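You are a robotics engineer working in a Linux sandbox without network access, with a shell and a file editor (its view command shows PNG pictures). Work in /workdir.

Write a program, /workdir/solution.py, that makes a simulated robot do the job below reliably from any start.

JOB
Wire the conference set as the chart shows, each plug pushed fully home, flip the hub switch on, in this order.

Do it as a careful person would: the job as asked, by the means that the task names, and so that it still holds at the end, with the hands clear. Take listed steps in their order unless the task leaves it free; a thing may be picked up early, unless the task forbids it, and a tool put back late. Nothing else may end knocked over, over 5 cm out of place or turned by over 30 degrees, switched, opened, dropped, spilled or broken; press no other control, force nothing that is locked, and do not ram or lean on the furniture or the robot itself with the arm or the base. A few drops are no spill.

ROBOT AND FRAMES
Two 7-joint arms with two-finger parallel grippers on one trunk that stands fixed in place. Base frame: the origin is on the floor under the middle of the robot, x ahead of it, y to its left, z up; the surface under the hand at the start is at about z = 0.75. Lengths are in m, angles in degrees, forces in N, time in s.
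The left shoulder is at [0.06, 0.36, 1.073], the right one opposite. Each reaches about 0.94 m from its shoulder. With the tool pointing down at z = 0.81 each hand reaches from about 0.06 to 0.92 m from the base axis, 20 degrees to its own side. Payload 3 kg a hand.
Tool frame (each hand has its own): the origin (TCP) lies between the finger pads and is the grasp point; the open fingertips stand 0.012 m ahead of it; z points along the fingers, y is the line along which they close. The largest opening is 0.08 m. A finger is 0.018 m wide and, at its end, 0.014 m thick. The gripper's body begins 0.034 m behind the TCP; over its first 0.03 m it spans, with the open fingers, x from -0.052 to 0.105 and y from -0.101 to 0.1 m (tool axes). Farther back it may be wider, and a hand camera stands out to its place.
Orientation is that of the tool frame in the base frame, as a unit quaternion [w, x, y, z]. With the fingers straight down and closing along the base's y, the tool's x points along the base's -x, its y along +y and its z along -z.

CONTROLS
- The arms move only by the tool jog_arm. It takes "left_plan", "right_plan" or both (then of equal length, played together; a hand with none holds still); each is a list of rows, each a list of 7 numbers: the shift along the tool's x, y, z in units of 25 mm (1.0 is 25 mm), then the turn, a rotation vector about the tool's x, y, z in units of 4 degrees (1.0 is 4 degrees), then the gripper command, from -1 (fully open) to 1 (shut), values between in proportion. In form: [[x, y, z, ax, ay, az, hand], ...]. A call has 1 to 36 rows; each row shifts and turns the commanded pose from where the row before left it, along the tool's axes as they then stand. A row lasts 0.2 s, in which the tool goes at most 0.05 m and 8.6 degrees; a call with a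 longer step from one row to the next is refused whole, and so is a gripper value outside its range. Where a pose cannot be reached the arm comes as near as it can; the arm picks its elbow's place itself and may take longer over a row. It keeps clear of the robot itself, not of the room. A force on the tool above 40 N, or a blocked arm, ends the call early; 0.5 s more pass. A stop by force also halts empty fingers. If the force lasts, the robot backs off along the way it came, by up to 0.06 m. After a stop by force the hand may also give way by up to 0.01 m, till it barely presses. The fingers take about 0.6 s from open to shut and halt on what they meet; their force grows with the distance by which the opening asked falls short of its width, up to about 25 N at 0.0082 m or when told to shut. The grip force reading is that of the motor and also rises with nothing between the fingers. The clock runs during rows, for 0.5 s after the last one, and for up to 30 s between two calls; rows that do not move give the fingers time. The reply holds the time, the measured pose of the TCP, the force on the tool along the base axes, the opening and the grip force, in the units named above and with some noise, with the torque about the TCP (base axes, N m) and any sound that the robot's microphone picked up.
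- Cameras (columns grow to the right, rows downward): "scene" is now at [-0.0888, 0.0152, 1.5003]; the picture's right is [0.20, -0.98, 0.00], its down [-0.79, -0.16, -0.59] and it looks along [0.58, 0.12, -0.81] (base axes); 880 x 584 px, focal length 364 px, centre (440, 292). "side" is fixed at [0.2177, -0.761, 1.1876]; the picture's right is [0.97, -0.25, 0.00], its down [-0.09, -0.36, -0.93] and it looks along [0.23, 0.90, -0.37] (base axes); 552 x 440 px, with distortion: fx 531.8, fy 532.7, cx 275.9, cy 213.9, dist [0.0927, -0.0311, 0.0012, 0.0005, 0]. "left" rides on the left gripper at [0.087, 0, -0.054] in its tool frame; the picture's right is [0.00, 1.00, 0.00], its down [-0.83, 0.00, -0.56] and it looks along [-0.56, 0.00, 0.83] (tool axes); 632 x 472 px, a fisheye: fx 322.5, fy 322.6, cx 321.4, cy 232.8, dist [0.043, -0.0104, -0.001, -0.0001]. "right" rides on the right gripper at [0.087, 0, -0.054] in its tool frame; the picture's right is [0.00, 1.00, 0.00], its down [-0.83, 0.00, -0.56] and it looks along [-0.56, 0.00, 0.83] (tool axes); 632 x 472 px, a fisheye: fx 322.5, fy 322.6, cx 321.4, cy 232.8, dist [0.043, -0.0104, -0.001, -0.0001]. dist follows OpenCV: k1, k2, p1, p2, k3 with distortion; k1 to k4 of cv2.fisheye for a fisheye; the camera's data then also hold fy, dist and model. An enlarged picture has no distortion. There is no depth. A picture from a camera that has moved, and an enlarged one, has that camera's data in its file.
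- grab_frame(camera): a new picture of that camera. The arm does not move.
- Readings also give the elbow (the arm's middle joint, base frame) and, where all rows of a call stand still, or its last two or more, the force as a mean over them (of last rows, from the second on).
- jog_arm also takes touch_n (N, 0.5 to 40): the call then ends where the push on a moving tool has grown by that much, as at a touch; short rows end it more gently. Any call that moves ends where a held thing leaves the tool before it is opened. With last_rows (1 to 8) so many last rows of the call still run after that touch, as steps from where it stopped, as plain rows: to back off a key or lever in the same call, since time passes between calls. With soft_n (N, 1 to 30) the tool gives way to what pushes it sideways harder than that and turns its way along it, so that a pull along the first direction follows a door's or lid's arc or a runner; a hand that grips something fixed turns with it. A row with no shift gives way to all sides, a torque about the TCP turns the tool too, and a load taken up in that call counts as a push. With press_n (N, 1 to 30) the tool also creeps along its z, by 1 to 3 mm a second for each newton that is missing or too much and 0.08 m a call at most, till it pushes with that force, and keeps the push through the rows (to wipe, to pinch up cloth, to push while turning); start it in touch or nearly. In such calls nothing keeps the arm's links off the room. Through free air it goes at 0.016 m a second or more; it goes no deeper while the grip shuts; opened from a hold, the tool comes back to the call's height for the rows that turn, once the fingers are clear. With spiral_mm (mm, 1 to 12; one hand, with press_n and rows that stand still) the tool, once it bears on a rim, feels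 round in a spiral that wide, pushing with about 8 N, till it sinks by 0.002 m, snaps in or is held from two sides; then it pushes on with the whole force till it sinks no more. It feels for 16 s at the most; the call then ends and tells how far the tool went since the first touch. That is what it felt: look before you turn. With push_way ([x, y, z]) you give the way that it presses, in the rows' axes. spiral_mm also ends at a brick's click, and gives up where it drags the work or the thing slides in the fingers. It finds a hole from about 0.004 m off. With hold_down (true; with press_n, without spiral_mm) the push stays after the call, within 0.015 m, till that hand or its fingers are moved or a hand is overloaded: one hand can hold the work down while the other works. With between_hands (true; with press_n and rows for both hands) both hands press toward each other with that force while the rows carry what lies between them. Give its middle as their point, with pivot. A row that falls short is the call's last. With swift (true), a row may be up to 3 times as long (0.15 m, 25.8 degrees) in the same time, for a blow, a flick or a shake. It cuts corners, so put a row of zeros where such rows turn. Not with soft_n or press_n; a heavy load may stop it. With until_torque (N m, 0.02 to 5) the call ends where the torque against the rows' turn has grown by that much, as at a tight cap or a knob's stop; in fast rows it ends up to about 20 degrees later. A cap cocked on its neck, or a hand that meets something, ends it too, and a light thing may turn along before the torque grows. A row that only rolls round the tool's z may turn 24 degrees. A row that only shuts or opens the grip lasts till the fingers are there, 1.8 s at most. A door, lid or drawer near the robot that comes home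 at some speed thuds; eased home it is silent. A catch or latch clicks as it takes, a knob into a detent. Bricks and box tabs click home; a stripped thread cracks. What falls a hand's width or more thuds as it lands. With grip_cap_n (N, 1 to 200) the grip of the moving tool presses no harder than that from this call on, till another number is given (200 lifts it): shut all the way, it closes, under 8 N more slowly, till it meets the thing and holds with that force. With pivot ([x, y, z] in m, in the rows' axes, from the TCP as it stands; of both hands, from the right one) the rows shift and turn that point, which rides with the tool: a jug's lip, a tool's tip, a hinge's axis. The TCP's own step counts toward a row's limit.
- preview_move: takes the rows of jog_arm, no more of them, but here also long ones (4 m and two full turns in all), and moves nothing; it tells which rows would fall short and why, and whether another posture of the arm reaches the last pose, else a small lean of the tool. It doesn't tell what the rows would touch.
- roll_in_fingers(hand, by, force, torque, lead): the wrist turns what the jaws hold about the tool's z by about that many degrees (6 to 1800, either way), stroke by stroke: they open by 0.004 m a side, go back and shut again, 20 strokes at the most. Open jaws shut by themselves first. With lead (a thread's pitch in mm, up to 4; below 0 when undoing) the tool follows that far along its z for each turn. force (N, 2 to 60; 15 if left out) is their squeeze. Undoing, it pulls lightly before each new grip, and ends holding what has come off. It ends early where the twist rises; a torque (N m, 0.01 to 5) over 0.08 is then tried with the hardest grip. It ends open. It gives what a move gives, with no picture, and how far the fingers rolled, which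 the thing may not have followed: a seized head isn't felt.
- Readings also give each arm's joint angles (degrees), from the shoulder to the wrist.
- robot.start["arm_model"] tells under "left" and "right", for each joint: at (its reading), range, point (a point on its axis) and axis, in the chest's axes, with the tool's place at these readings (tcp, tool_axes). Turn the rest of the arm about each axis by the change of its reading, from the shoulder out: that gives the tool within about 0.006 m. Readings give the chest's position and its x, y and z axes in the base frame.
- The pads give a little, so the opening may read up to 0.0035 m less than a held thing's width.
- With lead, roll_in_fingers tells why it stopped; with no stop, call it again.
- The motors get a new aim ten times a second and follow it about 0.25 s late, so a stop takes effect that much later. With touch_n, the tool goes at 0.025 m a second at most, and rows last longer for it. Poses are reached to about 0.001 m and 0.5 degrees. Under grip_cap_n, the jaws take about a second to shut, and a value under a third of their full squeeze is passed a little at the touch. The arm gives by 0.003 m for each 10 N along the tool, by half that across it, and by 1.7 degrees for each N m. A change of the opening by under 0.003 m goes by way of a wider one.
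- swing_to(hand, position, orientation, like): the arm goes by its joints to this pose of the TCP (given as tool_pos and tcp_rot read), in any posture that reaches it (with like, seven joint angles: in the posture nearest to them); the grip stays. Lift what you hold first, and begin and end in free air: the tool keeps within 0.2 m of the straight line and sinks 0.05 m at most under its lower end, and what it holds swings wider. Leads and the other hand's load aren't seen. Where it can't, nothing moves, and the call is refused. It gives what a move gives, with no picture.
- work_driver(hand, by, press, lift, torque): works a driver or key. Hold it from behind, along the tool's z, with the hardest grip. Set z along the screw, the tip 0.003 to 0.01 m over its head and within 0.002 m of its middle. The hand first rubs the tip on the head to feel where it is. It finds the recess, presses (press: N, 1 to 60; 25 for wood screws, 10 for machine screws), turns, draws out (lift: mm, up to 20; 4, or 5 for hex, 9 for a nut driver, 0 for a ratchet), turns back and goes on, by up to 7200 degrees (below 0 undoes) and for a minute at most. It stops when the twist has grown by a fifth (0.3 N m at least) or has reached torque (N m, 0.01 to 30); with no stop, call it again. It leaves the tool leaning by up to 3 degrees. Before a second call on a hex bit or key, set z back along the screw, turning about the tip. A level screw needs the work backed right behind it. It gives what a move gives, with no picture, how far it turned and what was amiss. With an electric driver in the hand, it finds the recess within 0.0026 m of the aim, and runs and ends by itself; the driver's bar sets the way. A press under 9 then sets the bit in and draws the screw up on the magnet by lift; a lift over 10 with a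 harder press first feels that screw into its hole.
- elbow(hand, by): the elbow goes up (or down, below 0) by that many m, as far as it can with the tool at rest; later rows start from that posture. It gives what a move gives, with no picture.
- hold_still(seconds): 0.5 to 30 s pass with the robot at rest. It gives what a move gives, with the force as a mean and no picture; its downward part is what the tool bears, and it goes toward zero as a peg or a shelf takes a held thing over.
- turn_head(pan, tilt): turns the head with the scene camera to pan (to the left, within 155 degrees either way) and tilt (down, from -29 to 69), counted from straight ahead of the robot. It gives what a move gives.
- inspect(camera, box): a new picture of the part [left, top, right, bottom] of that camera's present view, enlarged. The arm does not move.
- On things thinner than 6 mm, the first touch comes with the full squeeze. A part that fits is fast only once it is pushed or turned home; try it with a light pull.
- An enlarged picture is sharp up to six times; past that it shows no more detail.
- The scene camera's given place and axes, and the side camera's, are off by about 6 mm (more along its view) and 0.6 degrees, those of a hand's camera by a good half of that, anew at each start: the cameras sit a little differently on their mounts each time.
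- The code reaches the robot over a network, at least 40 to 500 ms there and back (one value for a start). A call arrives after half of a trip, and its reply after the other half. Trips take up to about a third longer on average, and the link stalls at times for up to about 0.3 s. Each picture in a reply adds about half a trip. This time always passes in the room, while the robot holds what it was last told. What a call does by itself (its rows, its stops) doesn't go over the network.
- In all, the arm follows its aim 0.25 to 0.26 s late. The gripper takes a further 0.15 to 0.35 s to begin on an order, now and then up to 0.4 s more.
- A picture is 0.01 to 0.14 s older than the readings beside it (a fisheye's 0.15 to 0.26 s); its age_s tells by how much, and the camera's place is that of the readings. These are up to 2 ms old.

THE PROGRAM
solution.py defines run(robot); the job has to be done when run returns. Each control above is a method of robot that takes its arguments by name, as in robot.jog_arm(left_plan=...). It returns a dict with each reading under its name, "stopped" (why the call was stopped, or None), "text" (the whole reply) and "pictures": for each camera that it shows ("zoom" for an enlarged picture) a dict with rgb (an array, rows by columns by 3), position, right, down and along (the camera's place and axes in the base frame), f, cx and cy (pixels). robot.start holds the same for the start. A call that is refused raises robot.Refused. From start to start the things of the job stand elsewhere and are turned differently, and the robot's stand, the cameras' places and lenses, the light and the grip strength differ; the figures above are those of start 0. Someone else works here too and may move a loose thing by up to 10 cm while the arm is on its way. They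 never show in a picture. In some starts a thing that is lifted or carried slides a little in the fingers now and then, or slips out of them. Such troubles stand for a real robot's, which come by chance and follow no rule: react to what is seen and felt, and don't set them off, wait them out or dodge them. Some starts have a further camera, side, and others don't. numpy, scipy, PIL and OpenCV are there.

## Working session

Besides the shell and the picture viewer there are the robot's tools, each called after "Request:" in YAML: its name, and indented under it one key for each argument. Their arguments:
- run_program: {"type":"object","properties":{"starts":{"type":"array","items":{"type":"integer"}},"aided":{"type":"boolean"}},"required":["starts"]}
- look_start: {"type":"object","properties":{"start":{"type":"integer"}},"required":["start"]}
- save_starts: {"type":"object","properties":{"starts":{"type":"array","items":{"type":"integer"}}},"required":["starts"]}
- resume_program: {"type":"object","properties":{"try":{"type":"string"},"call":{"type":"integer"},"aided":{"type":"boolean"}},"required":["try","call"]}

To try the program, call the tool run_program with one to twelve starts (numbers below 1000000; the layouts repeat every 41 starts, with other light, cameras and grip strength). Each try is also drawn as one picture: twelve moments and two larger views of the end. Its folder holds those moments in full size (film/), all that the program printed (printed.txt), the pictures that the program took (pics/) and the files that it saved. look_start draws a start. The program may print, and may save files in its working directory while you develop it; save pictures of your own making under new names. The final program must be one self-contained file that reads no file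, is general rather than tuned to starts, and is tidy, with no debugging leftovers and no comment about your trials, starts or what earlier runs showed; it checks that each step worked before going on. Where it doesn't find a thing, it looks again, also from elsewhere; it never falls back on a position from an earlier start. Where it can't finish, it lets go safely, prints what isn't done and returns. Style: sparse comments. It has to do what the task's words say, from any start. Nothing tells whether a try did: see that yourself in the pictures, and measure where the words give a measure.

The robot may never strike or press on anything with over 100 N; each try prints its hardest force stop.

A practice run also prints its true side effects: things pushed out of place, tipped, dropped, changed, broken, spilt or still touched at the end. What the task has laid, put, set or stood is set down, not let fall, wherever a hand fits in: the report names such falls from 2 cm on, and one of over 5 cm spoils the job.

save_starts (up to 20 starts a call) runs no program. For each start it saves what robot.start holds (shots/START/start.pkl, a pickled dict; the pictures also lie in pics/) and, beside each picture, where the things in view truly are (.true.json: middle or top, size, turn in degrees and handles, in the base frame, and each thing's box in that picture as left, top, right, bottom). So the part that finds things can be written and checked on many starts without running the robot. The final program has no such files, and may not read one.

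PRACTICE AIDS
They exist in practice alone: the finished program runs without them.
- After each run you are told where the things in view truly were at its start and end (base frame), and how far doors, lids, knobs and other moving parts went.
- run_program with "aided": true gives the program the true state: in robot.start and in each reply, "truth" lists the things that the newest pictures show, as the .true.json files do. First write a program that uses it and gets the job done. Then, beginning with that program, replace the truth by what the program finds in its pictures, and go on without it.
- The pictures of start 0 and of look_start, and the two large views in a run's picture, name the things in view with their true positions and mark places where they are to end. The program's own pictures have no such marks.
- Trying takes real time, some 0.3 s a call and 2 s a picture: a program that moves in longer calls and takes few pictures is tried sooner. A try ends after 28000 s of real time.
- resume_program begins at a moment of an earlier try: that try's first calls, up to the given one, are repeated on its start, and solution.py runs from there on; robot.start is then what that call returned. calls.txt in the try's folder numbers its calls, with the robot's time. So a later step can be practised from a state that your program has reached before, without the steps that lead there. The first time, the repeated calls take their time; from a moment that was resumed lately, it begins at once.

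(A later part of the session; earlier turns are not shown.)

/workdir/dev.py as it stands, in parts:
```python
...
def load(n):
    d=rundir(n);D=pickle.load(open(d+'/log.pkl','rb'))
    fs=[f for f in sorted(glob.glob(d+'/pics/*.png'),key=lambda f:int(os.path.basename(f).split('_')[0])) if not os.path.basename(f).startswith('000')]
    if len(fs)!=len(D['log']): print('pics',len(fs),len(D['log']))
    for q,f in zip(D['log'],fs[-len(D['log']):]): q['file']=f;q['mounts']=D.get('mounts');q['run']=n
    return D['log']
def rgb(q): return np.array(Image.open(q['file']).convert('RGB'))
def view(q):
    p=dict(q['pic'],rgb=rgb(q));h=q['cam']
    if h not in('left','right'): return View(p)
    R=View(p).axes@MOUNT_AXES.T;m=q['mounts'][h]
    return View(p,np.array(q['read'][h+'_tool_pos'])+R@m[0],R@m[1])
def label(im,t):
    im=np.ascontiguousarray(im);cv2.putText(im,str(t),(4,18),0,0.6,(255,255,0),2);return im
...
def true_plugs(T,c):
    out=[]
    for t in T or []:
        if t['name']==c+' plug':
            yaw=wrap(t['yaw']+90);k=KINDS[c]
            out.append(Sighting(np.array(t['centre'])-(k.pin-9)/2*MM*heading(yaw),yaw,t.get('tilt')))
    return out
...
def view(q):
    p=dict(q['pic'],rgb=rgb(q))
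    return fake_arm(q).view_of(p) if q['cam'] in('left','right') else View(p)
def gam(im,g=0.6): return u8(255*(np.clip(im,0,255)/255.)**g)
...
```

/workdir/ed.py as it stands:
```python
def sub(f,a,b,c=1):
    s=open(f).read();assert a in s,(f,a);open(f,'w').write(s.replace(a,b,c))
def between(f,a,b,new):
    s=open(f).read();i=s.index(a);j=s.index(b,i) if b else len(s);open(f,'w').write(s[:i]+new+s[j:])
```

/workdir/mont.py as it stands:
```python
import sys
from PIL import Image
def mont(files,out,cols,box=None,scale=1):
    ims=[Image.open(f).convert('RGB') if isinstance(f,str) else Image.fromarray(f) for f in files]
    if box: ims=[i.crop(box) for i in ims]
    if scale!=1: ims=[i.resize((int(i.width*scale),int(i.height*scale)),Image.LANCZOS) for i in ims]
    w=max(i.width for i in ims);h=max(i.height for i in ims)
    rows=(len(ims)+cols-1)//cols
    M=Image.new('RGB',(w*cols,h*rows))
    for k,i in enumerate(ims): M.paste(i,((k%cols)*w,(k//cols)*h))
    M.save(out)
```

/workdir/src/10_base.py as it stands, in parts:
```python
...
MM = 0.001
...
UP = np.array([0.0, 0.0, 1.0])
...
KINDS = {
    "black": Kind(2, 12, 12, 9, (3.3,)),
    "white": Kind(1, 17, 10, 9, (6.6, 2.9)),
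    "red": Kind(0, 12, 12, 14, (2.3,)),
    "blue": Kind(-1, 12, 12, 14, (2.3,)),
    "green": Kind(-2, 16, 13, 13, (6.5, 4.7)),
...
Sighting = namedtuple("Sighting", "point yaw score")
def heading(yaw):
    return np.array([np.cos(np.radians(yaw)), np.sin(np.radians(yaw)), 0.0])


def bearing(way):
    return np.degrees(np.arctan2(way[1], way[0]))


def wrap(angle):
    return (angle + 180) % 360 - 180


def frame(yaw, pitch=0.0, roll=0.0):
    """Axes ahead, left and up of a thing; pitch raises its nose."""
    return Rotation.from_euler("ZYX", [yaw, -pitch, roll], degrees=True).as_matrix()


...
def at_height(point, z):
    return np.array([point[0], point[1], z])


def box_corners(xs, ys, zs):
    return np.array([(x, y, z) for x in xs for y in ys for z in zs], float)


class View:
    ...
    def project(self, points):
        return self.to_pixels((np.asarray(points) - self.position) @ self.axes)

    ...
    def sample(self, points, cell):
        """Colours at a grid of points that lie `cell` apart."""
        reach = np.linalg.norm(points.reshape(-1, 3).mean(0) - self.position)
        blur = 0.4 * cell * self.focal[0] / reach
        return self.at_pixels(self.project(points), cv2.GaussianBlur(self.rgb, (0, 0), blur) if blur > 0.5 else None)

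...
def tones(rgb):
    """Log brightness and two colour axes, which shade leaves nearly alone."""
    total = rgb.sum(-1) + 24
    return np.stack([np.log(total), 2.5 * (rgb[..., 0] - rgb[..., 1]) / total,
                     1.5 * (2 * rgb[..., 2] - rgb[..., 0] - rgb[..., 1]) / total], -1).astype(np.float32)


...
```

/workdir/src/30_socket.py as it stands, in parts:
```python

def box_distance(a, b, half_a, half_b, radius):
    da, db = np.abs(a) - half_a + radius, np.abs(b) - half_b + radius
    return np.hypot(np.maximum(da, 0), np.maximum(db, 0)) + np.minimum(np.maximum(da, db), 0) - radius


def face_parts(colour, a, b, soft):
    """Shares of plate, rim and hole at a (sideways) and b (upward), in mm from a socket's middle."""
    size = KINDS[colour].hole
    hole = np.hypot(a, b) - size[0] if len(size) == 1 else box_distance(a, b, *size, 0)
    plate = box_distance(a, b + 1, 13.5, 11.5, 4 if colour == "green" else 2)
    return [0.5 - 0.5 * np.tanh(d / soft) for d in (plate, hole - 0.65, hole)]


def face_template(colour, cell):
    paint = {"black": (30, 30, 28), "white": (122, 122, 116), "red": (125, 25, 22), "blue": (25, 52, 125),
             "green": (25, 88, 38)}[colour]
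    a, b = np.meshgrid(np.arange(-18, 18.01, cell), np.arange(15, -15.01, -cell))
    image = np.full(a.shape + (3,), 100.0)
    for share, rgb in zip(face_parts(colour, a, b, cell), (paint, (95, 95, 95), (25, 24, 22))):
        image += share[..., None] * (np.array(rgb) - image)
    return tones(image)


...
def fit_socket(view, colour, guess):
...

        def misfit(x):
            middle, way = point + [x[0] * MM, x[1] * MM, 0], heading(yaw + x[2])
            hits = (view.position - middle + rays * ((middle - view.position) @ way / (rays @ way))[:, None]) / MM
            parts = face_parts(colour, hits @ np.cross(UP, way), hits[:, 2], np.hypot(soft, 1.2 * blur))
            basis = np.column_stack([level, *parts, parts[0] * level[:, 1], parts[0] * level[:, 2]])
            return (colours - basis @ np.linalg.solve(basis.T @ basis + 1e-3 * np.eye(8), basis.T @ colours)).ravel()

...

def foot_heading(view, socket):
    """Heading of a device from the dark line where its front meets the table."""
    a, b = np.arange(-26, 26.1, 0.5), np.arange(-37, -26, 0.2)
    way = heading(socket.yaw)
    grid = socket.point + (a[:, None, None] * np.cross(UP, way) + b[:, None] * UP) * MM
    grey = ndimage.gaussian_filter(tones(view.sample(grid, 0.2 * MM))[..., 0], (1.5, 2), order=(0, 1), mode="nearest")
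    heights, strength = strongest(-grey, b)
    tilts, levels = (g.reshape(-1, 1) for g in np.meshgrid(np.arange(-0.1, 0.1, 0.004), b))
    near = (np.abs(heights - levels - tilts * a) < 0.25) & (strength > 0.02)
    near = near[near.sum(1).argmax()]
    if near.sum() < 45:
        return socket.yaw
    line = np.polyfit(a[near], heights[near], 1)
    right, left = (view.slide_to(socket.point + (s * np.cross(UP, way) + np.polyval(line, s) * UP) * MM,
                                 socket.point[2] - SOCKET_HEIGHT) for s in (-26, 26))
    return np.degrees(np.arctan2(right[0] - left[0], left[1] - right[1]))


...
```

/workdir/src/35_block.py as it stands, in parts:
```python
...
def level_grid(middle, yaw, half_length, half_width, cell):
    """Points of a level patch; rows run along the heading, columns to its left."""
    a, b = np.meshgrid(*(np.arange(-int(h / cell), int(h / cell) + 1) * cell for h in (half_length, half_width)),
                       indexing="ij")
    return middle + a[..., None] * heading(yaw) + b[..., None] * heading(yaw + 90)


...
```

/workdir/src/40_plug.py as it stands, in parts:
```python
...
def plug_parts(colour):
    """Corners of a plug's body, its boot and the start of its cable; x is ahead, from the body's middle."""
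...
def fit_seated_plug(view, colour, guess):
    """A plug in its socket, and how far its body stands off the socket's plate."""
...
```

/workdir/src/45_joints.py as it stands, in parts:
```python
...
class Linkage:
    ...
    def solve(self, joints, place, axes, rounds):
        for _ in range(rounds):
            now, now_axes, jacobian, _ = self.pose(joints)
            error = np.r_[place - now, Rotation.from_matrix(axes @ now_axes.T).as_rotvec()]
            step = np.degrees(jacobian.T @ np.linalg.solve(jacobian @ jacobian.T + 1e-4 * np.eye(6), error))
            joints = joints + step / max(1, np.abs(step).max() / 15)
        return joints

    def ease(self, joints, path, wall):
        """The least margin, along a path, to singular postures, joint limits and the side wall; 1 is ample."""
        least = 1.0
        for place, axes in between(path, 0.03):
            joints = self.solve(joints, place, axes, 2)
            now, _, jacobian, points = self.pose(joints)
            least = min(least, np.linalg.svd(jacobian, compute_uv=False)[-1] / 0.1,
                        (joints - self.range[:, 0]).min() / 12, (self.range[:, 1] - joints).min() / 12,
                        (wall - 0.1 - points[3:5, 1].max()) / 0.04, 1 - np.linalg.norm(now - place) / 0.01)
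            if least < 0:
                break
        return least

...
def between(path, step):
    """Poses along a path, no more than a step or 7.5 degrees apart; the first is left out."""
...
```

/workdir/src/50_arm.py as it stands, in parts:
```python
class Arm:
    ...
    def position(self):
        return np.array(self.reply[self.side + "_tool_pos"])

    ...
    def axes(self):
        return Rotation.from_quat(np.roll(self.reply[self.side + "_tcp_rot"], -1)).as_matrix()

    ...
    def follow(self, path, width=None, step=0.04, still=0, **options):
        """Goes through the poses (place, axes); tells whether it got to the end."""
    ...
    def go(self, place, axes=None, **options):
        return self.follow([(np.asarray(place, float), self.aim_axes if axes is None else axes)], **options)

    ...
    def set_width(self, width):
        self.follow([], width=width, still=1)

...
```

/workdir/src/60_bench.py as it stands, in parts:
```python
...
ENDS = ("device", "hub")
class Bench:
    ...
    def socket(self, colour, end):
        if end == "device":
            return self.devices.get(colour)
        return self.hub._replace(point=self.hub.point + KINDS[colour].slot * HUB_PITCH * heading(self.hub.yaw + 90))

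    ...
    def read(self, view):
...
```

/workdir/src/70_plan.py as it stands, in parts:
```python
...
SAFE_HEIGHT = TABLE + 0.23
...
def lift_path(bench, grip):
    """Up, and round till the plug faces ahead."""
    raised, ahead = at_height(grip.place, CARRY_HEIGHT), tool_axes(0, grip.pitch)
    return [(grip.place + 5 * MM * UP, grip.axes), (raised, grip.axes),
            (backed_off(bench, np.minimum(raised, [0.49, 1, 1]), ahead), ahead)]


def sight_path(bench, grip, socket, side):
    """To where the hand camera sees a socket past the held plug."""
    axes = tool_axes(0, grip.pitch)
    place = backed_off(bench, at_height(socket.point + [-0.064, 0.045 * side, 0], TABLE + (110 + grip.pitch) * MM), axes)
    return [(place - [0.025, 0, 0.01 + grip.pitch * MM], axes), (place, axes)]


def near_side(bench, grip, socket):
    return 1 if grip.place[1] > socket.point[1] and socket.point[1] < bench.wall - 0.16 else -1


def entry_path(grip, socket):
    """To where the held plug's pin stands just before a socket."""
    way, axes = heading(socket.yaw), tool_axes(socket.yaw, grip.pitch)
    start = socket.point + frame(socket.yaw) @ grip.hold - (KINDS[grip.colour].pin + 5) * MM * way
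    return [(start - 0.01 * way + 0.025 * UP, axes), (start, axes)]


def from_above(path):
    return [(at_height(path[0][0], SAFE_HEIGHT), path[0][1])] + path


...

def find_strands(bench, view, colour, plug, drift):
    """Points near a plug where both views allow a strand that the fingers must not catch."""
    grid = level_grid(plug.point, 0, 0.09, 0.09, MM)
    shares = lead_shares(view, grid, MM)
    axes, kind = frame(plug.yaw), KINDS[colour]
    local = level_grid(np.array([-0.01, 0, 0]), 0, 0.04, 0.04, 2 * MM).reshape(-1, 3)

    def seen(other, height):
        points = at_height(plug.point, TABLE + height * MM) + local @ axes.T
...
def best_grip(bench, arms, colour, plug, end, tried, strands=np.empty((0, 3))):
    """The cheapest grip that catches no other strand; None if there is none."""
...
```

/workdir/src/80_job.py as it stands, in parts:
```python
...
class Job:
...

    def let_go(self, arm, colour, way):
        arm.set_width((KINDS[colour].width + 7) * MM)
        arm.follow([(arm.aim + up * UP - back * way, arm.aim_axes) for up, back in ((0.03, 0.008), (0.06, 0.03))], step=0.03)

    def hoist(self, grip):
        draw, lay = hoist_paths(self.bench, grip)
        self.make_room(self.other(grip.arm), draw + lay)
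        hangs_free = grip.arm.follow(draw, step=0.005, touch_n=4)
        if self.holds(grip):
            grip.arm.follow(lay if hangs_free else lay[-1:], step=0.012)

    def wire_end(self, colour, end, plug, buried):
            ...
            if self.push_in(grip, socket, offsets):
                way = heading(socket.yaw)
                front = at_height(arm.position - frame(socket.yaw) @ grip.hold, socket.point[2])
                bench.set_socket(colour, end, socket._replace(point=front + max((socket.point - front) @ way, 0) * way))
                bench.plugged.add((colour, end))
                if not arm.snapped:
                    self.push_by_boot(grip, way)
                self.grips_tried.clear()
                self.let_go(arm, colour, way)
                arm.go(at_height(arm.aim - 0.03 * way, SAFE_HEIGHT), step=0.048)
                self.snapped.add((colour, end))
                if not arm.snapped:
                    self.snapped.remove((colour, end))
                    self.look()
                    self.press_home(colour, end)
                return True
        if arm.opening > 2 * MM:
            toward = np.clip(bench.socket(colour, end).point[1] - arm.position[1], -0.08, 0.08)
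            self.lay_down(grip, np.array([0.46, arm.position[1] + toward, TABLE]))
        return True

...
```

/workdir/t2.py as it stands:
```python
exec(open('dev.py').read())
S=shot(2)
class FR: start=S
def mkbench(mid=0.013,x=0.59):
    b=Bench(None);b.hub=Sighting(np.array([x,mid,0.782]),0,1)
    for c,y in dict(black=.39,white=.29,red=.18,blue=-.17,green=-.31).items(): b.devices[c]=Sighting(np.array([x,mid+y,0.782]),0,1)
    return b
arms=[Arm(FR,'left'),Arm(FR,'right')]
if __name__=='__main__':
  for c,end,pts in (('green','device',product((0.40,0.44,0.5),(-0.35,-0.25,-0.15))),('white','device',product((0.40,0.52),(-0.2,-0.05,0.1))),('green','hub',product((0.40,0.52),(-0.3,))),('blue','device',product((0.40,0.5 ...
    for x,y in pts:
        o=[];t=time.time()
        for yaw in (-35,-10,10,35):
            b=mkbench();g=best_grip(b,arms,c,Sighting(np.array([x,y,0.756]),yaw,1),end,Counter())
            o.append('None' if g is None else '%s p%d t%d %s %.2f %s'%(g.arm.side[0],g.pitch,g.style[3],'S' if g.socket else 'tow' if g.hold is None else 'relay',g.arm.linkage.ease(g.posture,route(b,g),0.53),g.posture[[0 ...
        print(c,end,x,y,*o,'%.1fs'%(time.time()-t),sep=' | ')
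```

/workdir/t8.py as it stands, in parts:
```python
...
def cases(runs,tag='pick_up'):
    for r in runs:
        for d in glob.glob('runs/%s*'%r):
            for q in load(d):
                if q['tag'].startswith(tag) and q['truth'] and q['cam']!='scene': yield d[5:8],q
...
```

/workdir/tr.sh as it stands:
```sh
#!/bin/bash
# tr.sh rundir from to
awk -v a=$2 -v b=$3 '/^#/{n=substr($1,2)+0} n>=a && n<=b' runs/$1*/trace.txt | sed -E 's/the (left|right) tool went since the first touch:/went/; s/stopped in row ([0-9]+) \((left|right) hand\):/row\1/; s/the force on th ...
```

```bash
cd /workdir && python - <<'E'
from ed import *
f='src/30_socket.py'
sub(f,'''

def box_distance''','''
PAINTS = {"black": (30, 30, 28), "white": (122, 122, 116), "red": (125, 25, 22), "blue": (25, 52, 125), "green": (25, 88, 38)}


def box_distance''')
between(f,'    paint = {"black"','    a, b = np.meshgrid(np.arange(-18','')
sub(f,'(paint, (95, 95, 95)','(PAINTS[colour], (95, 95, 95)')
between(f,'        def misfit(x):','def foot_heading','''        def explain(x):
            middle, way = point + [x[0] * MM, x[1] * MM, 0], heading(yaw + x[2])
            hits = (view.position - middle + rays * ((middle - view.position) @ way / (rays @ way))[:, None]) / MM
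            parts = face_parts(colour, hits @ np.cross(UP, way), hits[:, 2], np.hypot(soft, 1.2 * blur))
            basis = np.column_stack([level, *parts, parts[0] * level[:, 1], parts[0] * level[:, 2]])
            paints = np.linalg.solve(basis.T @ basis + 1e-3 * np.eye(8), basis.T @ colours)
            return (colours - basis @ paints).ravel(), paints[0], paints[0] + paints[3]

        fit = least_squares(lambda x: explain(x)[0], np.zeros(3), method="lm", x_scale=[1, 1, 3], max_nfev=40, ftol=1e-4)
        _, face, plate = explain(fit.x)
        point, yaw = point + [fit.x[0] * MM, fit.x[1] * MM, 0], yaw + fit.x[2]
    plain = colours - level @ np.linalg.lstsq(level, colours, rcond=None)[0]
    score = 1 - (fit.fun ** 2).sum() / ((plain ** 2).sum() + 1e-6)
    return Sighting(point, yaw, score * (paint_name(100 * np.maximum(plate, 0) / np.maximum(face, 1)) == colour))


def paint_name(rgb):
    return min(PAINTS, key=lambda name: np.linalg.norm((tones(rgb) - tones(np.array(PAINTS[name]))) * [0.5, 1, 1]))


''')
f='src/45_joints.py'
sub(f,"(wall - 0.1 - points[3:5, 1].max()) / 0.04","(wall - [0.12, 0.1] - points[3:5, 1]).min() / 0.04")
sub(f,"(wall - [0.12, 0.1] - points[3:5, 1])","(wall - points[3:5, 1] - [0.12, 0.1])")
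E
sed -i 's/>500 and q\[.pic.\]\[.f.\]<1200/>500 and d[5:8] not in ("016","022") and q["pic"]["f"]<1200/' t11.py; time python t11.py
cat > t12.py <<'E'
exec(open('t2.py').read().split("if __name__")[0])
from multiprocessing import Pool
rng=np.random.default_rng(1)
C=[(c,e,rng.uniform(0.38,0.53),rng.uniform(*yr),rng.normal(0,40)) for c,yr in dict(black=(0.1,0.35),white=(-0.2,0.25),red=(-0.1,0.15),blue=(-0.1,0.25),green=(-0.35,-0.15)).items() for e in ENDS for _ in range(8)]
def job(a):
    c,e,x,y,yaw=a;b=mkbench();t=time.time();g=best_grip(b,arms,c,Sighting(np.array([x,y,0.756]),yaw,1),e,Counter())
    return ('None' if g is None else '%s%d%s%d'%(g.arm.side[0],g.pitch,'S' if g.socket else 'relay',g.posture[2])),time.time()-t
if __name__=='__main__':
    with Pool(2) as p: R=p.map(job,C)
    for i in range(0,len(C),8): print(C[i][:2],*[r[0] for r in R[i:i+8]])
    print('time',np.mean([r[1] for r in R]),max(r[1] for r in R))
E
python t12.py
```

```text
49 2
black 80 min [ 0.74  0.86 -1.88 -0.03 -0.27] p5 [ 0.74  0.87 -1.86 -0.02 -0.25] max [ 0.98  0.98 -1.27  0.13 -0.02]
  false 5
     ('017_start41', 157) [ 0.73  0.88 -1.67  0.01 -0.09  0.37  0.54]
     ('025_start54', 346) [ 0.66  0.76 -0.79  0.07 -0.2   0.12  0.65]
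     ('025_start54', 274) [ 0.66  0.75 -0.81  0.08 -0.2   0.12  0.65]
     ('025_start54', 166) [ 0.66  0.75 -0.81  0.08 -0.18  0.12  0.65]
     ('025_start54', 420) [ 0.65  0.75 -0.79  0.08 -0.2   0.12  0.65]
white 67 min [ 0.91  0.94  0.11 -0.   -0.05] p5 [ 0.91  0.94  0.11  0.   -0.05] max [ 0.96  0.98  0.26  0.03 -0.01]
  false 0
red 50 min [ 0.85  0.75 -0.96  1.05 -0.93] p5 [ 0.86  0.93 -0.85  1.12 -0.92] max [ 0.96  0.98 -0.66  1.48 -0.72]
  false 0
blue 90 min [ 0.86  0.89 -0.76 -0.29  0.86] p5 [ 0.87  0.9  -0.75 -0.28  0.9 ] max [ 0.93  0.97 -0.55 -0.17  1.16]
  false 0
green 77 min [ 0.61  0.8  -1.3  -1.06 -0.53] p5 [ 0.88  0.94 -1.03 -0.93 -0.52] max [ 0.93  0.98 -0.83 -0.67 -0.31]
  false 0
('black', 'device') l0S0 l0S0 l0S0 l0S0 l0S0 l0S0 l0S0 l0S0
('black', 'hub') l0S0 l0S0 l0S0 l0S0 l0S0 l0S0 l0S0 l0S0
('white', 'device') l20S-94 l25S63 l25S54 l25S-86 l20S63 l25S-80 l25S-21 l20S-99
('white', 'hub') l0S0 l0S0 l0S0 l8S0 l0S0 l0S0 l0S0 l0S0
('red', 'device') l8S4 l8S4 l8S-12 l8S3 l8S-5 l8S-3 l8S-5 l8S5
('red', 'hub') l0S-6 l0S0 l0S0 l0S0 l0S0 l0S0 r0S-4 r0S0
('blue', 'device') r14S-8 l14S0 l14S0 r14S-25 l14S1 r14S-31 r14S-22 r14S9
('blue', 'hub') l0S0 l0S0 r0S7 l8S-2 r0S-3 r0S-18 l0S0 l0S0
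('green', 'device') l25S-22 r25S-103 r25S63 r25S99 l25S0 r25S106 l25S-6 r25S-110
('green', 'hub') r0S-11 r0S0 r0S-7 l0S0 r0S-8 r0S2 r0S4 l0S0
time 0.32379656136035917 0.6647665500640869
real	0m31.902s
user	1m0.357s
sys	0m2.258s
```

```bash
cd /workdir && python - <<'E'
from ed import *
f='src/70_plan.py'
between(f,'def from_above(path):','def find_strands','''def exit_path(place, axes):
    """From a seated plug up and back, away from the devices."""
    back = heading(bearing(axes[:, 0]))
    return [(place + up * UP + far * back, axes) for up, far in ((0.03, 0.008), (0.06, 0.03), (SAFE_HEIGHT - place[2], 0.045))]


def from_above(path):
    """A path with the way down to it and the way up from it."""
    first, last = ((at_height(place, SAFE_HEIGHT), axes) for place, axes in (path[0], path[-1]))
    return [first, *path, last]


def route(bench, grip):
    """The poses that a grip commits the arm to."""
    path = [(grip.place, grip.axes)] + lift_path(bench, grip)
    if grip.socket:
        path += sight_path(bench, grip, grip.socket, near_side(bench, grip, grip.socket)) + entry_path(grip, grip.socket)
        path += exit_path(path[-1][0] + 0.015 * heading(grip.socket.yaw), path[-1][1])
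    return from_above(path)


''')
f='src/80_job.py'
between(f,'    def let_go(self','    def hoist(self','''    def let_go(self, arm, colour):
        arm.set_width((KINDS[colour].width + 7) * MM)
        arm.follow(exit_path(arm.aim, arm.aim_axes), step=0.03)

''')
sub(f,'''                self.let_go(arm, colour, way)
                arm.go(at_height(arm.aim - 0.03 * way, SAFE_HEIGHT), step=0.048)
                self.snapped.add((colour, end))
                if not arm.snapped:
                    self.snapped.remove((colour, end))
''','''                self.let_go(arm, colour)
                if arm.snapped:
                    self.snapped.add((colour, end))
                else:
                    self.snapped.discard((colour, end))
''')
sub(f,"self.let_go(arm, colour, way)","self.let_go(arm, colour)")
E
python t12.py
cat > t10.py <<'E'
exec(open('t8.py').read().split("if __name__")[0])
ims=[]
runs=sys.argv[1:] or ['025']
for r,q in list(cases(runs,'press_home'))+list(cases(runs,'sight_plug')):
    v=view(q);c=q['tag'].split()[1]
    for p in true_plugs(q['truth'],c):
        if p.point[2]<0.775 or np.linalg.norm(v.project(p.point)/v.rgb.shape[0]-0.5)>0.36: continue
        g=Sighting(at_height(p.point+rng.normal(0,0.005,3),0.782),p.yaw+rng.normal(0,4),1);t=time.time()
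        f,gap=fit_seated_plug(v,c,g);e=(f.point-p.point)@frame(p.yaw)/MM
        print(r,q['n'],q['cam'][0],c,e[:2].round(1),'yaw %.1f score %.2f gap %.1f tilt %d'%(wrap(f.yaw-p.yaw),f.score,gap/MM,p.score),end=' | ' if len(ims)%2==0 else '\n')
        im=gam(v.rgb);s=3;x,y=v.project(p.point).astype(int);h=int(0.03/np.linalg.norm(p.point-v.position)*v.focal[0]);o=np.maximum([x-h,y-h],0);im=cv2.resize(im[o[1]:o[1]+2*h,o[0]:o[0]+2*h],None,fx=s,fy=s,interpolation=cv2.INTER_CUBIC)
        for part in plug_parts(c)[:2]+[box_corners([14+gap/MM],(-13.5,13.5),(-12.5,10.5))*MM]:
            if 'RAW' not in os.environ: cv2.polylines(im,[cv2.convexHull(((v.project(f.point+part@frame(f.yaw).T)-o+0.5)*s-0.5).round().astype(np.int32))],True,(255,255,0),1)
        ims.append(label(cv2.resize(im,(380,380),interpolation=cv2.INTER_AREA),(q['n'],round(gap/MM,1))))
mont(ims[:12],'v/a.png',4)
E
RAW=1 python t10.py
```

```text
('black', 'device') l0S0 l0S0 l0S0 l0S0 l0S0 l0S0 l0S0 l0S0
('black', 'hub') l0S0 l0S0 l0S0 l0S0 l0S0 l0S0 l0S0 l0S0
('white', 'device') l20S-30 l25S63 l0relay0 l20S-17 l20S63 l25S-80 l20S-39 l20S-29
('white', 'hub') l0S0 l0S0 l0S0 l8S0 l0S0 l0S0 l0S0 l0S0
('red', 'device') l8S4 l8S4 l8S-12 l8S3 l8S-5 l8S-3 l8S-5 l8S5
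('red', 'hub') l0S-6 l0S0 l0S0 l0S0 l0S0 l0S0 r0S-4 r0S0
('blue', 'device') r14S-8 l14S0 l14S0 r14S-25 l14S1 r14S-31 r14S-22 r14S9
('blue', 'hub') l0S0 l0S0 r0S7 l8S-2 r0S-3 r0S-18 l0S0 l0S0
('green', 'device') l25S-22 r25S-103 l25S-5 r25S99 l25S0 r25S106 l25S-6 r25S-110
('green', 'hub') r0S-11 r0S0 r0S-7 l0S0 r0S-8 r0S2 r0S4 l0S0
time 0.4330489069223404 1.3831443786621094
025 239 r black [-6.3  1.3] yaw -16.6 score 0.34 gap 9.5 tilt 105 | 025 422 l white [-0.6 -0.3] yaw -0.2 score 0.59 gap 0.5 tilt 89
025 424 l red [0.1 0.3] yaw 0.2 score 0.72 gap -0.5 tilt 90 | 025 427 r black [ 2.4 -0.1] yaw -0.9 score 0.41 gap -1.0 tilt 91
025 429 r white [ 1.8 -0.5] yaw 0.2 score 0.57 gap 1.5 tilt 90 | 025 431 r red [2.5 0.2] yaw 0.4 score 0.75 gap -0.5 tilt 90
025 433 r blue [ 3.1 -0.2] yaw 0.3 score 0.76 gap -1.0 tilt 90 | 025 435 r green [ 1.9 -0.7] yaw -0.8 score 0.54 gap 0.5 tilt 91
025 437 r blue [ 3.1 -0.5] yaw 0.4 score 0.69 gap -1.5 tilt 90 | 025 439 r green [ 2.7 -0.6] yaw -0.0 score 0.64 gap -1.0 tilt 90
025 443 r white [ 1.4 -0.5] yaw -0.9 score 0.58 gap -0.5 tilt 90 | 025 465 l white [-0.1 -0.2] yaw -0.2 score 0.59 gap 0.5 tilt 89
025 467 l red [1.1 0.3] yaw 0.2 score 0.72 gap -1.5 tilt 90 | 025 470 r black [ 2.8 -0.3] yaw -0.4 score 0.41 gap -1.0 tilt 91
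025 472 r white [2.1 0. ] yaw 0.4 score 0.57 gap 1.5 tilt 90 | 025 474 r red [ 3.1 -0.2] yaw 0.0 score 0.75 gap -1.0 tilt 90
025 476 r blue [ 2.7 -0.2] yaw 0.3 score 0.77 gap -0.5 tilt 90 | 025 478 r green [ 2.5 -0.5] yaw -0.3 score 0.63 gap -1.0 tilt 91
025 480 r blue [ 3.  -0.7] yaw 0.7 score 0.69 gap -1.5 tilt 90 | 025 482 r green [ 1.9 -0.9] yaw 0.0 score 0.65 gap -0.5 tilt 90
025 486 r white [ 1.3 -0.7] yaw -0.4 score 0.60 gap -0.5 tilt 90 | 025 506 l white [-0.1  0. ] yaw 1.2 score 0.58 gap 1.0 tilt 89
025 508 l red [0.9 0.2] yaw 0.3 score 0.72 gap -1.5 tilt 90 | 025 511 r black [ 2.4 -0.6] yaw -0.9 score 0.41 gap -1.0 tilt 91
025 513 r white [ 2.2 -0.5] yaw -0.6 score 0.57 gap 1.5 tilt 91 | 025 515 r red [2.5 0. ] yaw -0.3 score 0.75 gap -0.5 tilt 90
025 517 r blue [ 2.6 -0.1] yaw -0.5 score 0.76 gap -0.5 tilt 90 | 025 519 r green [ 2.7 -0.5] yaw 0.4 score 0.63 gap -1.0 tilt 91
025 521 r blue [ 2.9 -0.8] yaw -0.0 score 0.69 gap -1.5 tilt 90 | 025 523 r green [ 2.6 -0.9] yaw -0.3 score 0.63 gap -1.0 tilt 90
025 528 l white [ 1.1 -0.4] yaw 0.3 score 0.66 gap -1.5 tilt 89 | 
```

View /workdir/v/a.png

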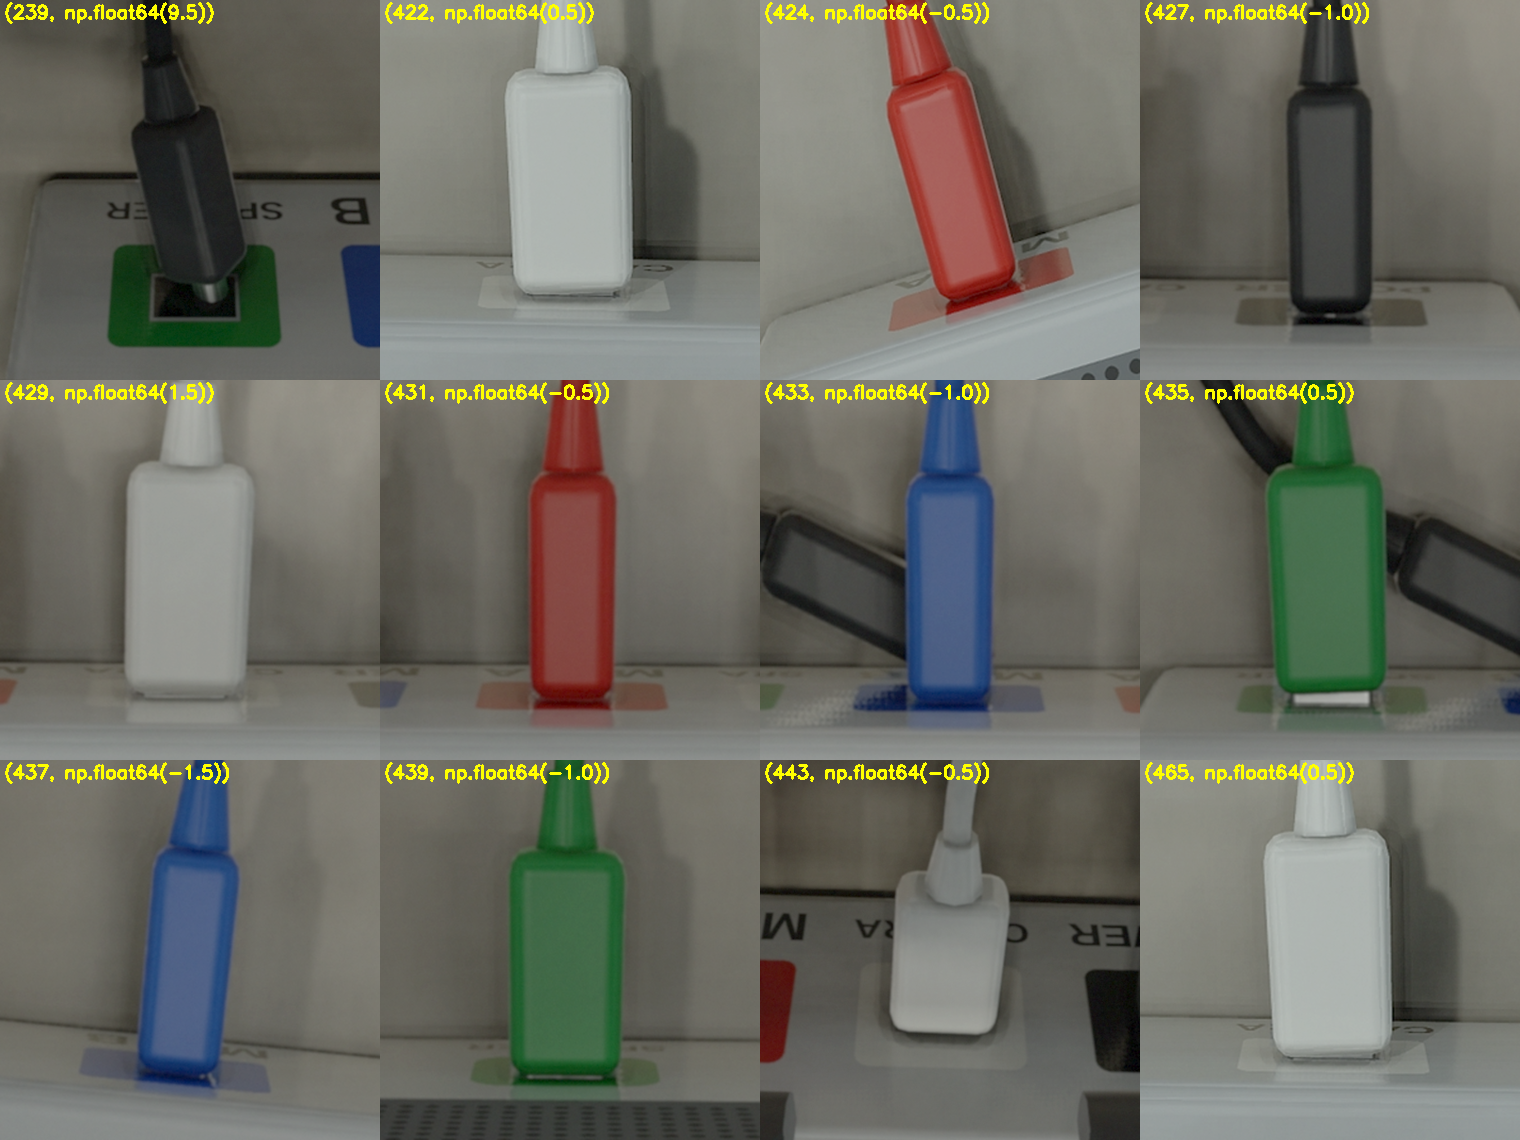

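```bash
cd /workdir && python - <<'E'
exec(open('dev.py').read())
L=load(25);ims=[];prev=None
for q in L:
    if q['n']<350: continue
    T=[(t['centre'],t.get('tilt'),t['yaw']) for t in q['truth'] or [] if t['name']=='green plug' and t['centre'][1]>-0.1]
    if T and T!=prev: print(q['n'],q['tag'],T);prev=T
    if q['n'] in(435,478,519,482):
        v=view(q);p=min(true_plugs(q['truth'],'green'),key=lambda p:abs(p.point[1]-v.position[1]))
        ims.append(label(gam(v.sample(level_grid(p.point+[0.008,0,0.006],0,0.025,0.02,0.0001),0.0001))[::-1,::-1],q['n']))
mont(ims,'v/a.png',4)
E
./tr.sh 025 354 366
```

```text
356 sight_socket green [([0.579, -0.056, 0.782], 91, -88.0)]
420 look blue [([0.58, -0.056, 0.782], 91, -88.0)]
463 look  [([0.581, -0.055, 0.782], 91, -90.0)]
#354 658.3 r pick_up [ 483.7 -325.9 824.7] F [1.0, -0.3, -0.7] w 0.0151 HP 32 N
 > pick_up green device Grip(r [ 483. -326.] yaw -41 p25 roll 0 style (False, 25, 0) hold [-30. 0. 9.7])
#355 660.0 r sight_socket [ 531.4 -343.1 885.6] F [-0.8, 0.2, -0.6] w 0.0151 [ 95 47 -81 147 99 35 -63] e-114 HP 32 N
 > find_socket green None
#357 662.6 r sight_socket [ 530.4 -252.7 886.8] F [0.6, 0.0, -0.6] w 0.0151 [104 46 -78 145 94 29 -48] e-108 HP 32 N
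 > find_socket green S([ 594.3 -297.7] -0.4 0.98)
#359 665.2 r push_in [ 546.3 -296.5 791.5] F [0.0, -0.4, -0.6] w 0.0151 HP 32 N
#360 668.4 r push_in [ 562.4 -297.2 791.5] F [-0.7, -0.7, -1.1] w 0.0151 heard: snap HP 32 N touch
 > push_in True
#361 670.0 r let_go [ 562.4 -297.3 791.6] F [-0.1, -0.1, 0.3] w 0.0231 HP 32 N
#362 671.5 r let_go [ 533.1 -296.2 852. ] F [0.8, -0.5, 0.1] w 0.0231 HP 32 N
#363 672.8 r wire_end [ 506. -296.1 985.1] F [-0.3, -0.7, 0.8] w 0.0231 [ 121 49 -105 153 76 39 -41] e-131 HP 32 N
#364 677.2 r rest [ 449.8 -329.8 1221.2] F [-0.5, 0.2, 0.8] w 0.0231 [ 1 -30 2 126 1 84 3] e-357 HP 32 N
 > bench 365 plugged 8 empty 3 [0, 0, 0, 2, 0]
 > best_tow blue Tow(r [(270, 78, 762, 114), (292, 81, 840, 114), (332, 133, 994, 114), (470, 296, 1061, 90), (236, 296, 812, 90)])
#366 682.1 l make_room [ 600.6 370.7 1369.9] F [0.8, -0.7, -0.4] w 0.0243 HP 32 N
```

View /workdir/v/a.png

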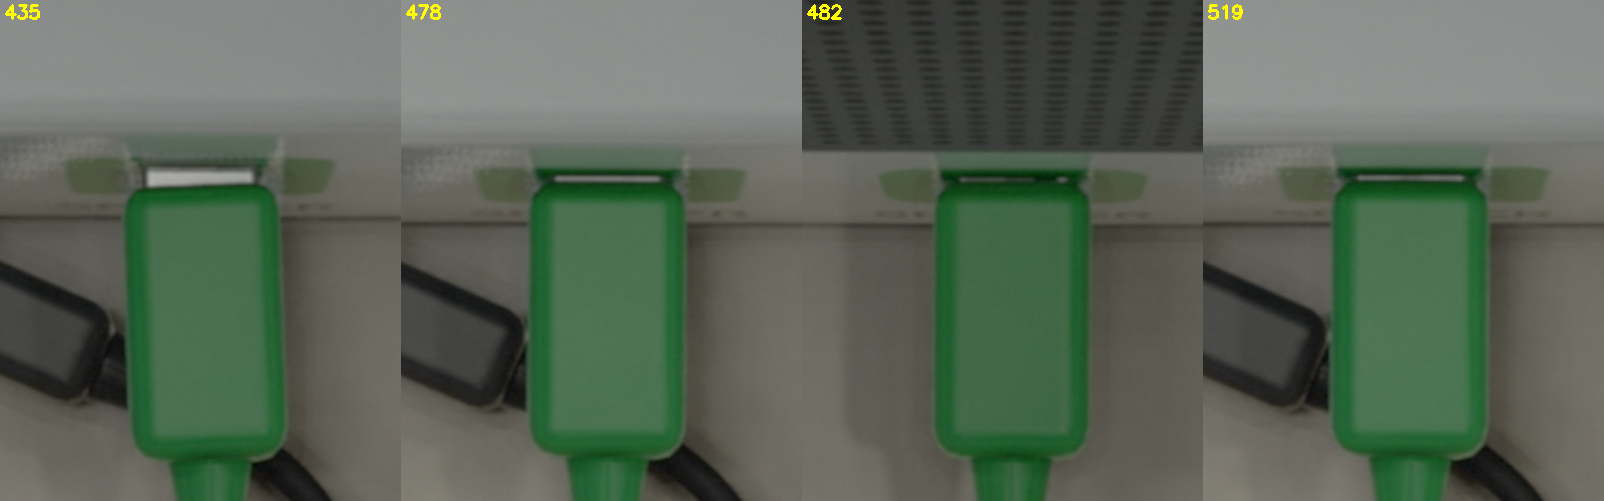

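```bash
cd /workdir && ./tr.sh 025 336 344; ./tr.sh 025 440 463 | grep -v "rest\|hover" | cut -c1-130; grep -c snap runs/025*/trace.txt; python - <<'E'
exec(open('dev.py').read())
# true depth of seated hub plugs vs switch (hub) over all runs
for d in sorted(glob.glob('runs/0*')):
    if not os.path.exists(d+'/log.pkl') or int(d[5:8])<13: continue
    L=[q for q in load(d) if q['cam']=='scene' and q['truth']]
    seq={c:[] for c in KINDS}
    for q in L:
        sw=[t for t in q['truth'] if t['name']=='hub switch']
        if not sw: continue
        s=np.array(sw[0]['centre'])
        for c in KINDS:
            for p in true_plugs(q['truth'],c):
                if p.point[2]>0.778 and abs(p.point[1]-s[1]-0.054-KINDS[c].slot*0.038)<0.015:
                    v='%.1f/%d/%d'%((s[0]-p.point[0])/MM-51,p.yaw,p.score-90)
                    if v not in seq[c][-1:]: seq[c].append(v)
    print(d[5:],{c:' '.join(v) for c,v in seq.items() if v})
E
```

```text
#336 623.2 r pick_up [ 488.1 -273. 824.2] F [0.6, -0.2, -0.3] w 0.0153 HP 32 N
 > pick_up green hub Grip(r [ 491. -272.] yaw -12 p8 roll 0 style (False, 8, 0) hold [-22. 0. 7.6])
#337 626.0 r sight_socket [ 526.4 -101. 869.8] F [0.0, 0.2, 0.1] w 0.0153 [ 11 16 17 135 -20 24 45] e-307 HP 32 N
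 > find_socket green S([594.2 -55.9] -0.0 0.98)
#339 628.4 r push_in [554.1 -57.6 790.3] F [-0.7, 0.7, -1.0] w 0.0153 HP 32 N
#340 629.3 r push_in [554.8 -55.8 789.5] F [-0.3, -0.5, 0.3] w 0.0153 HP 32 N
#341 632.4 r push_in [570.4 -55.2 789.4] F [4.9, -0.4, -1.1] w 0.0153 heard: snap HP 32 N touch
 > push_in True
#342 634.1 r let_go [570.3 -55.2 789.4] F [0.5, 0.0, -0.5] w 0.0232 HP 32 N
#343 635.6 r let_go [537.9 -54.8 850. ] F [-0.6, -0.2, -0.7] w 0.0232 HP 32 N
#344 637.2 r wire_end [507.8 -54.6 979.4] F [0.4, -0.9, 0.5] w 0.0232 [ 12 3 24 131 -9 40 42] e-307 HP 32 N
#442 846.7 r press_home [533.4 55.7 865.7] F [-1.0, 0.7, 0.2] w 0.024 HP 32 N
 > fit_seated_plug white (Sighting(point=array([0.5804, 0.0585, 0.7821]), yaw=np.float64(-2.0531064860154515), score=np.float
#444 849.6 r press_home [553.4 56. 808.8] F [0.5, 0.5, -0.4] w 0.024 HP 32 N
#445 850.5 r press_home [552. 56.8 808.1] F [-0.1, 0.0, 0.3] w 0.024 HP 32 N
#446 852.3 r press_home [551.9 57.4 785.4] F [0.6, -0.1, -0.5] w 0.024 HP 32 N
#447 853.6 r press_home [551.9 57.5 785.5] F [-0.3, 0.6, 1.0] w 0.0057 HP 32 N
#448 855.5 r press_home [551.9 57.6 784.3] F [0.7, 1.5, 0.2] w 0.0059 HP 32 N touch
#449 856.8 r let_go [552.3 57.3 785.3] F [-0.4, -0.8, -0.3] w 0.0237 HP 32 N
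#450 858.3 r let_go [523. 55.7 843.8] F [-0.1, 0.0, 0.1] w 0.0237 HP 32 N
 > press_home white hub True
 > boot_grip black device Grip(r [553. -57.] yaw 1 p0 roll 0 style None hold None)
#451 859.9 r press_home [536.5 -54.5 865.6] F [0.2, 0.8, 1.0] w 0.0188 HP 32 N
 > fit_seated_plug black (Sighting(point=array([ 0.5797, -0.056 , 0.7821]), yaw=np.float64(-0.2453530536692483), score=np.fl
#453 862.8 r press_home [552.8 -57.8 807.6] F [0.1, 1.0, 0.2] w 0.0188 HP 32 N
#454 863.8 r press_home [552.8 -58.2 807.2] F [-1.1, 0.6, 0.1] w 0.0188 HP 32 N
#455 864.7 r press_home [552.7 -56.8 807.7] F [0.1, 0.3, -0.4] w 0.0188 HP 32 N
#456 866.4 r press_home [554. -56.3 786.7] F [0.3, -0.2, 0.7] w 0.0188 HP 32 N
#457 867.7 r press_home [554.2 -56.1 786.4] F [0.5, -0.1, -0.5] w 0.007 HP 32 N
#458 870.1 r press_home [555.3 -55.1 786.2] F [-2.0, -0.9, 1.8] w 0.007 HP 32 N touch
#459 871.2 r let_go [556.4 -55.3 786.3] F [-0.4, -0.1, -0.4] w 0.0187 HP 32 N
#460 872.7 r let_go [524.7 -54.6 847.1] F [0.9, 0.1, 1.2] w 0.0187 HP 32 N
 > press_home black device False
#461 874.0 r rise [524.4 -57. 979.6] F [-0.3, 1.2, -0.3] w 0.0187 HP 32 N
 > bench 463 plugged 10 empty 1 [0, 0, 0, 0, 0]
9
013_start7 {}
014_start7 {'black': '-1.0/2/0 0.0/2/0', 'green': '-1.0/0/1 -1.0/1/1'}
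015_start0 {'black': '-10.0/-3/0 -11.0/-3/0 -11.0/-4/0 -11.0/-4/1 -10.0/-4/1', 'white': '-8.0/-5/0 -6.0/-7/-3 -5.0/-7/5 -5.0/-12/4 -5.0/-12/3 -4.0/-11/3', 'red': '-9.1/-147/0 -9.1/-149/0 -9.1/-148/0', 'green': '1.0/-5/0 1.0/-4/0'}
015_start11 {'white': '0.0/0/3 1.0/0/3 1.0/0/2 1.0/-1/2 0.0/-1/2 0.0/-2/2', 'blue': '0.5/0/0 0.5/0/1 0.5/0/0 0.5/-1/2 0.5/0/1', 'green': '0.0/0/1 0.0/0/0 -0.0/1/0'}
015_start44 {'black': '-1.0/0/1 0.0/0/1', 'white': '-1.0/0/-1 0.0/0/-1 0.0/0/0', 'red': '-0.5/0/0 0.5/0/0', 'green': '0.0/0/0'}
016_start44 {'black': '0.0/0/1', 'red': '0.5/0/0', 'green': '2.0/0/0'}
017_start41 {'black': '-8.0/-2/1 -8.0/-3/1', 'red': '-2.5/-2/0 -2.5/-3/0 -2.5/-4/0'}
018_start41 {'black': '-10.0/-2/1 -10.0/-3/1 -8.0/-2/1 -8.0/-3/1', 'white': '-7.0/-4/0 -5.0/-3/0', 'red': '-2.5/-2/0 -3.5/-4/0', 'green': '1.0/-4/0 1.0/-3/0'}
019_start53 {}
020_start53 {}
021_start53 {}
022_start53 {'black': '-8.0/-3/2 -8.0/-3/1 -8.0/-4/1 -10.0/-5/1 -9.0/-5/1', 'white': '-7.0/-4/1 -6.0/-4/1', 'red': '-2.5/-3/1 -3.5/-4/1 -3.5/-4/0 -4.5/-4/0 -3.5/-4/0', 'green': '1.0/-4/0'}
023_start45 {'white': '1.0/3/3 2.0/3/3 2.0/2/3 2.0/2/2 7.0/4/2 7.0/3/2', 'red': '1.5/2/0 0.5/0/0 0.5/1/0 3.5/4/0', 'blue': '1.5/3/1', 'green': '-1.0/1/1 -1.0/4/1'}
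024_start46 {'black': '-1.0/1/0 -1.0/0/0 5.0/3/1 6.0/3/1 0.0/0/3', 'white': '0.0/-1/0 4.0/2/0 4.0/3/0 0.0/1/1', 'red': '0.5/0/1 0.5/-1/1 2.5/2/1 2.5/2/0 2.5/3/0 0.5/1/1', 'blue': '0.5/2/0 0.5/3/0 0.5/0/1', 'green': '-1.0/0/0 -1.0/1/0 -1.0/2/0 0.0/0/1'}
025_start54 {'black': '1.0/3/0 2.0/3/0 2.0/2/0 0.0/1/1 -1.0/1/1 0.0/1/1', 'white': '0.0/0/-2 0.0/-1/-1 0.0/-1/0 0.0/0/1', 'red': '1.5/2/0 2.5/2/0 0.5/1/0 0.5/0/0 0.5/1/0 0.5/0/0 -0.5/0/0 0.5/0/0', 'blue': '0.5/0/0', 'green': '1.0/2/1 0.0/0/1'}
```

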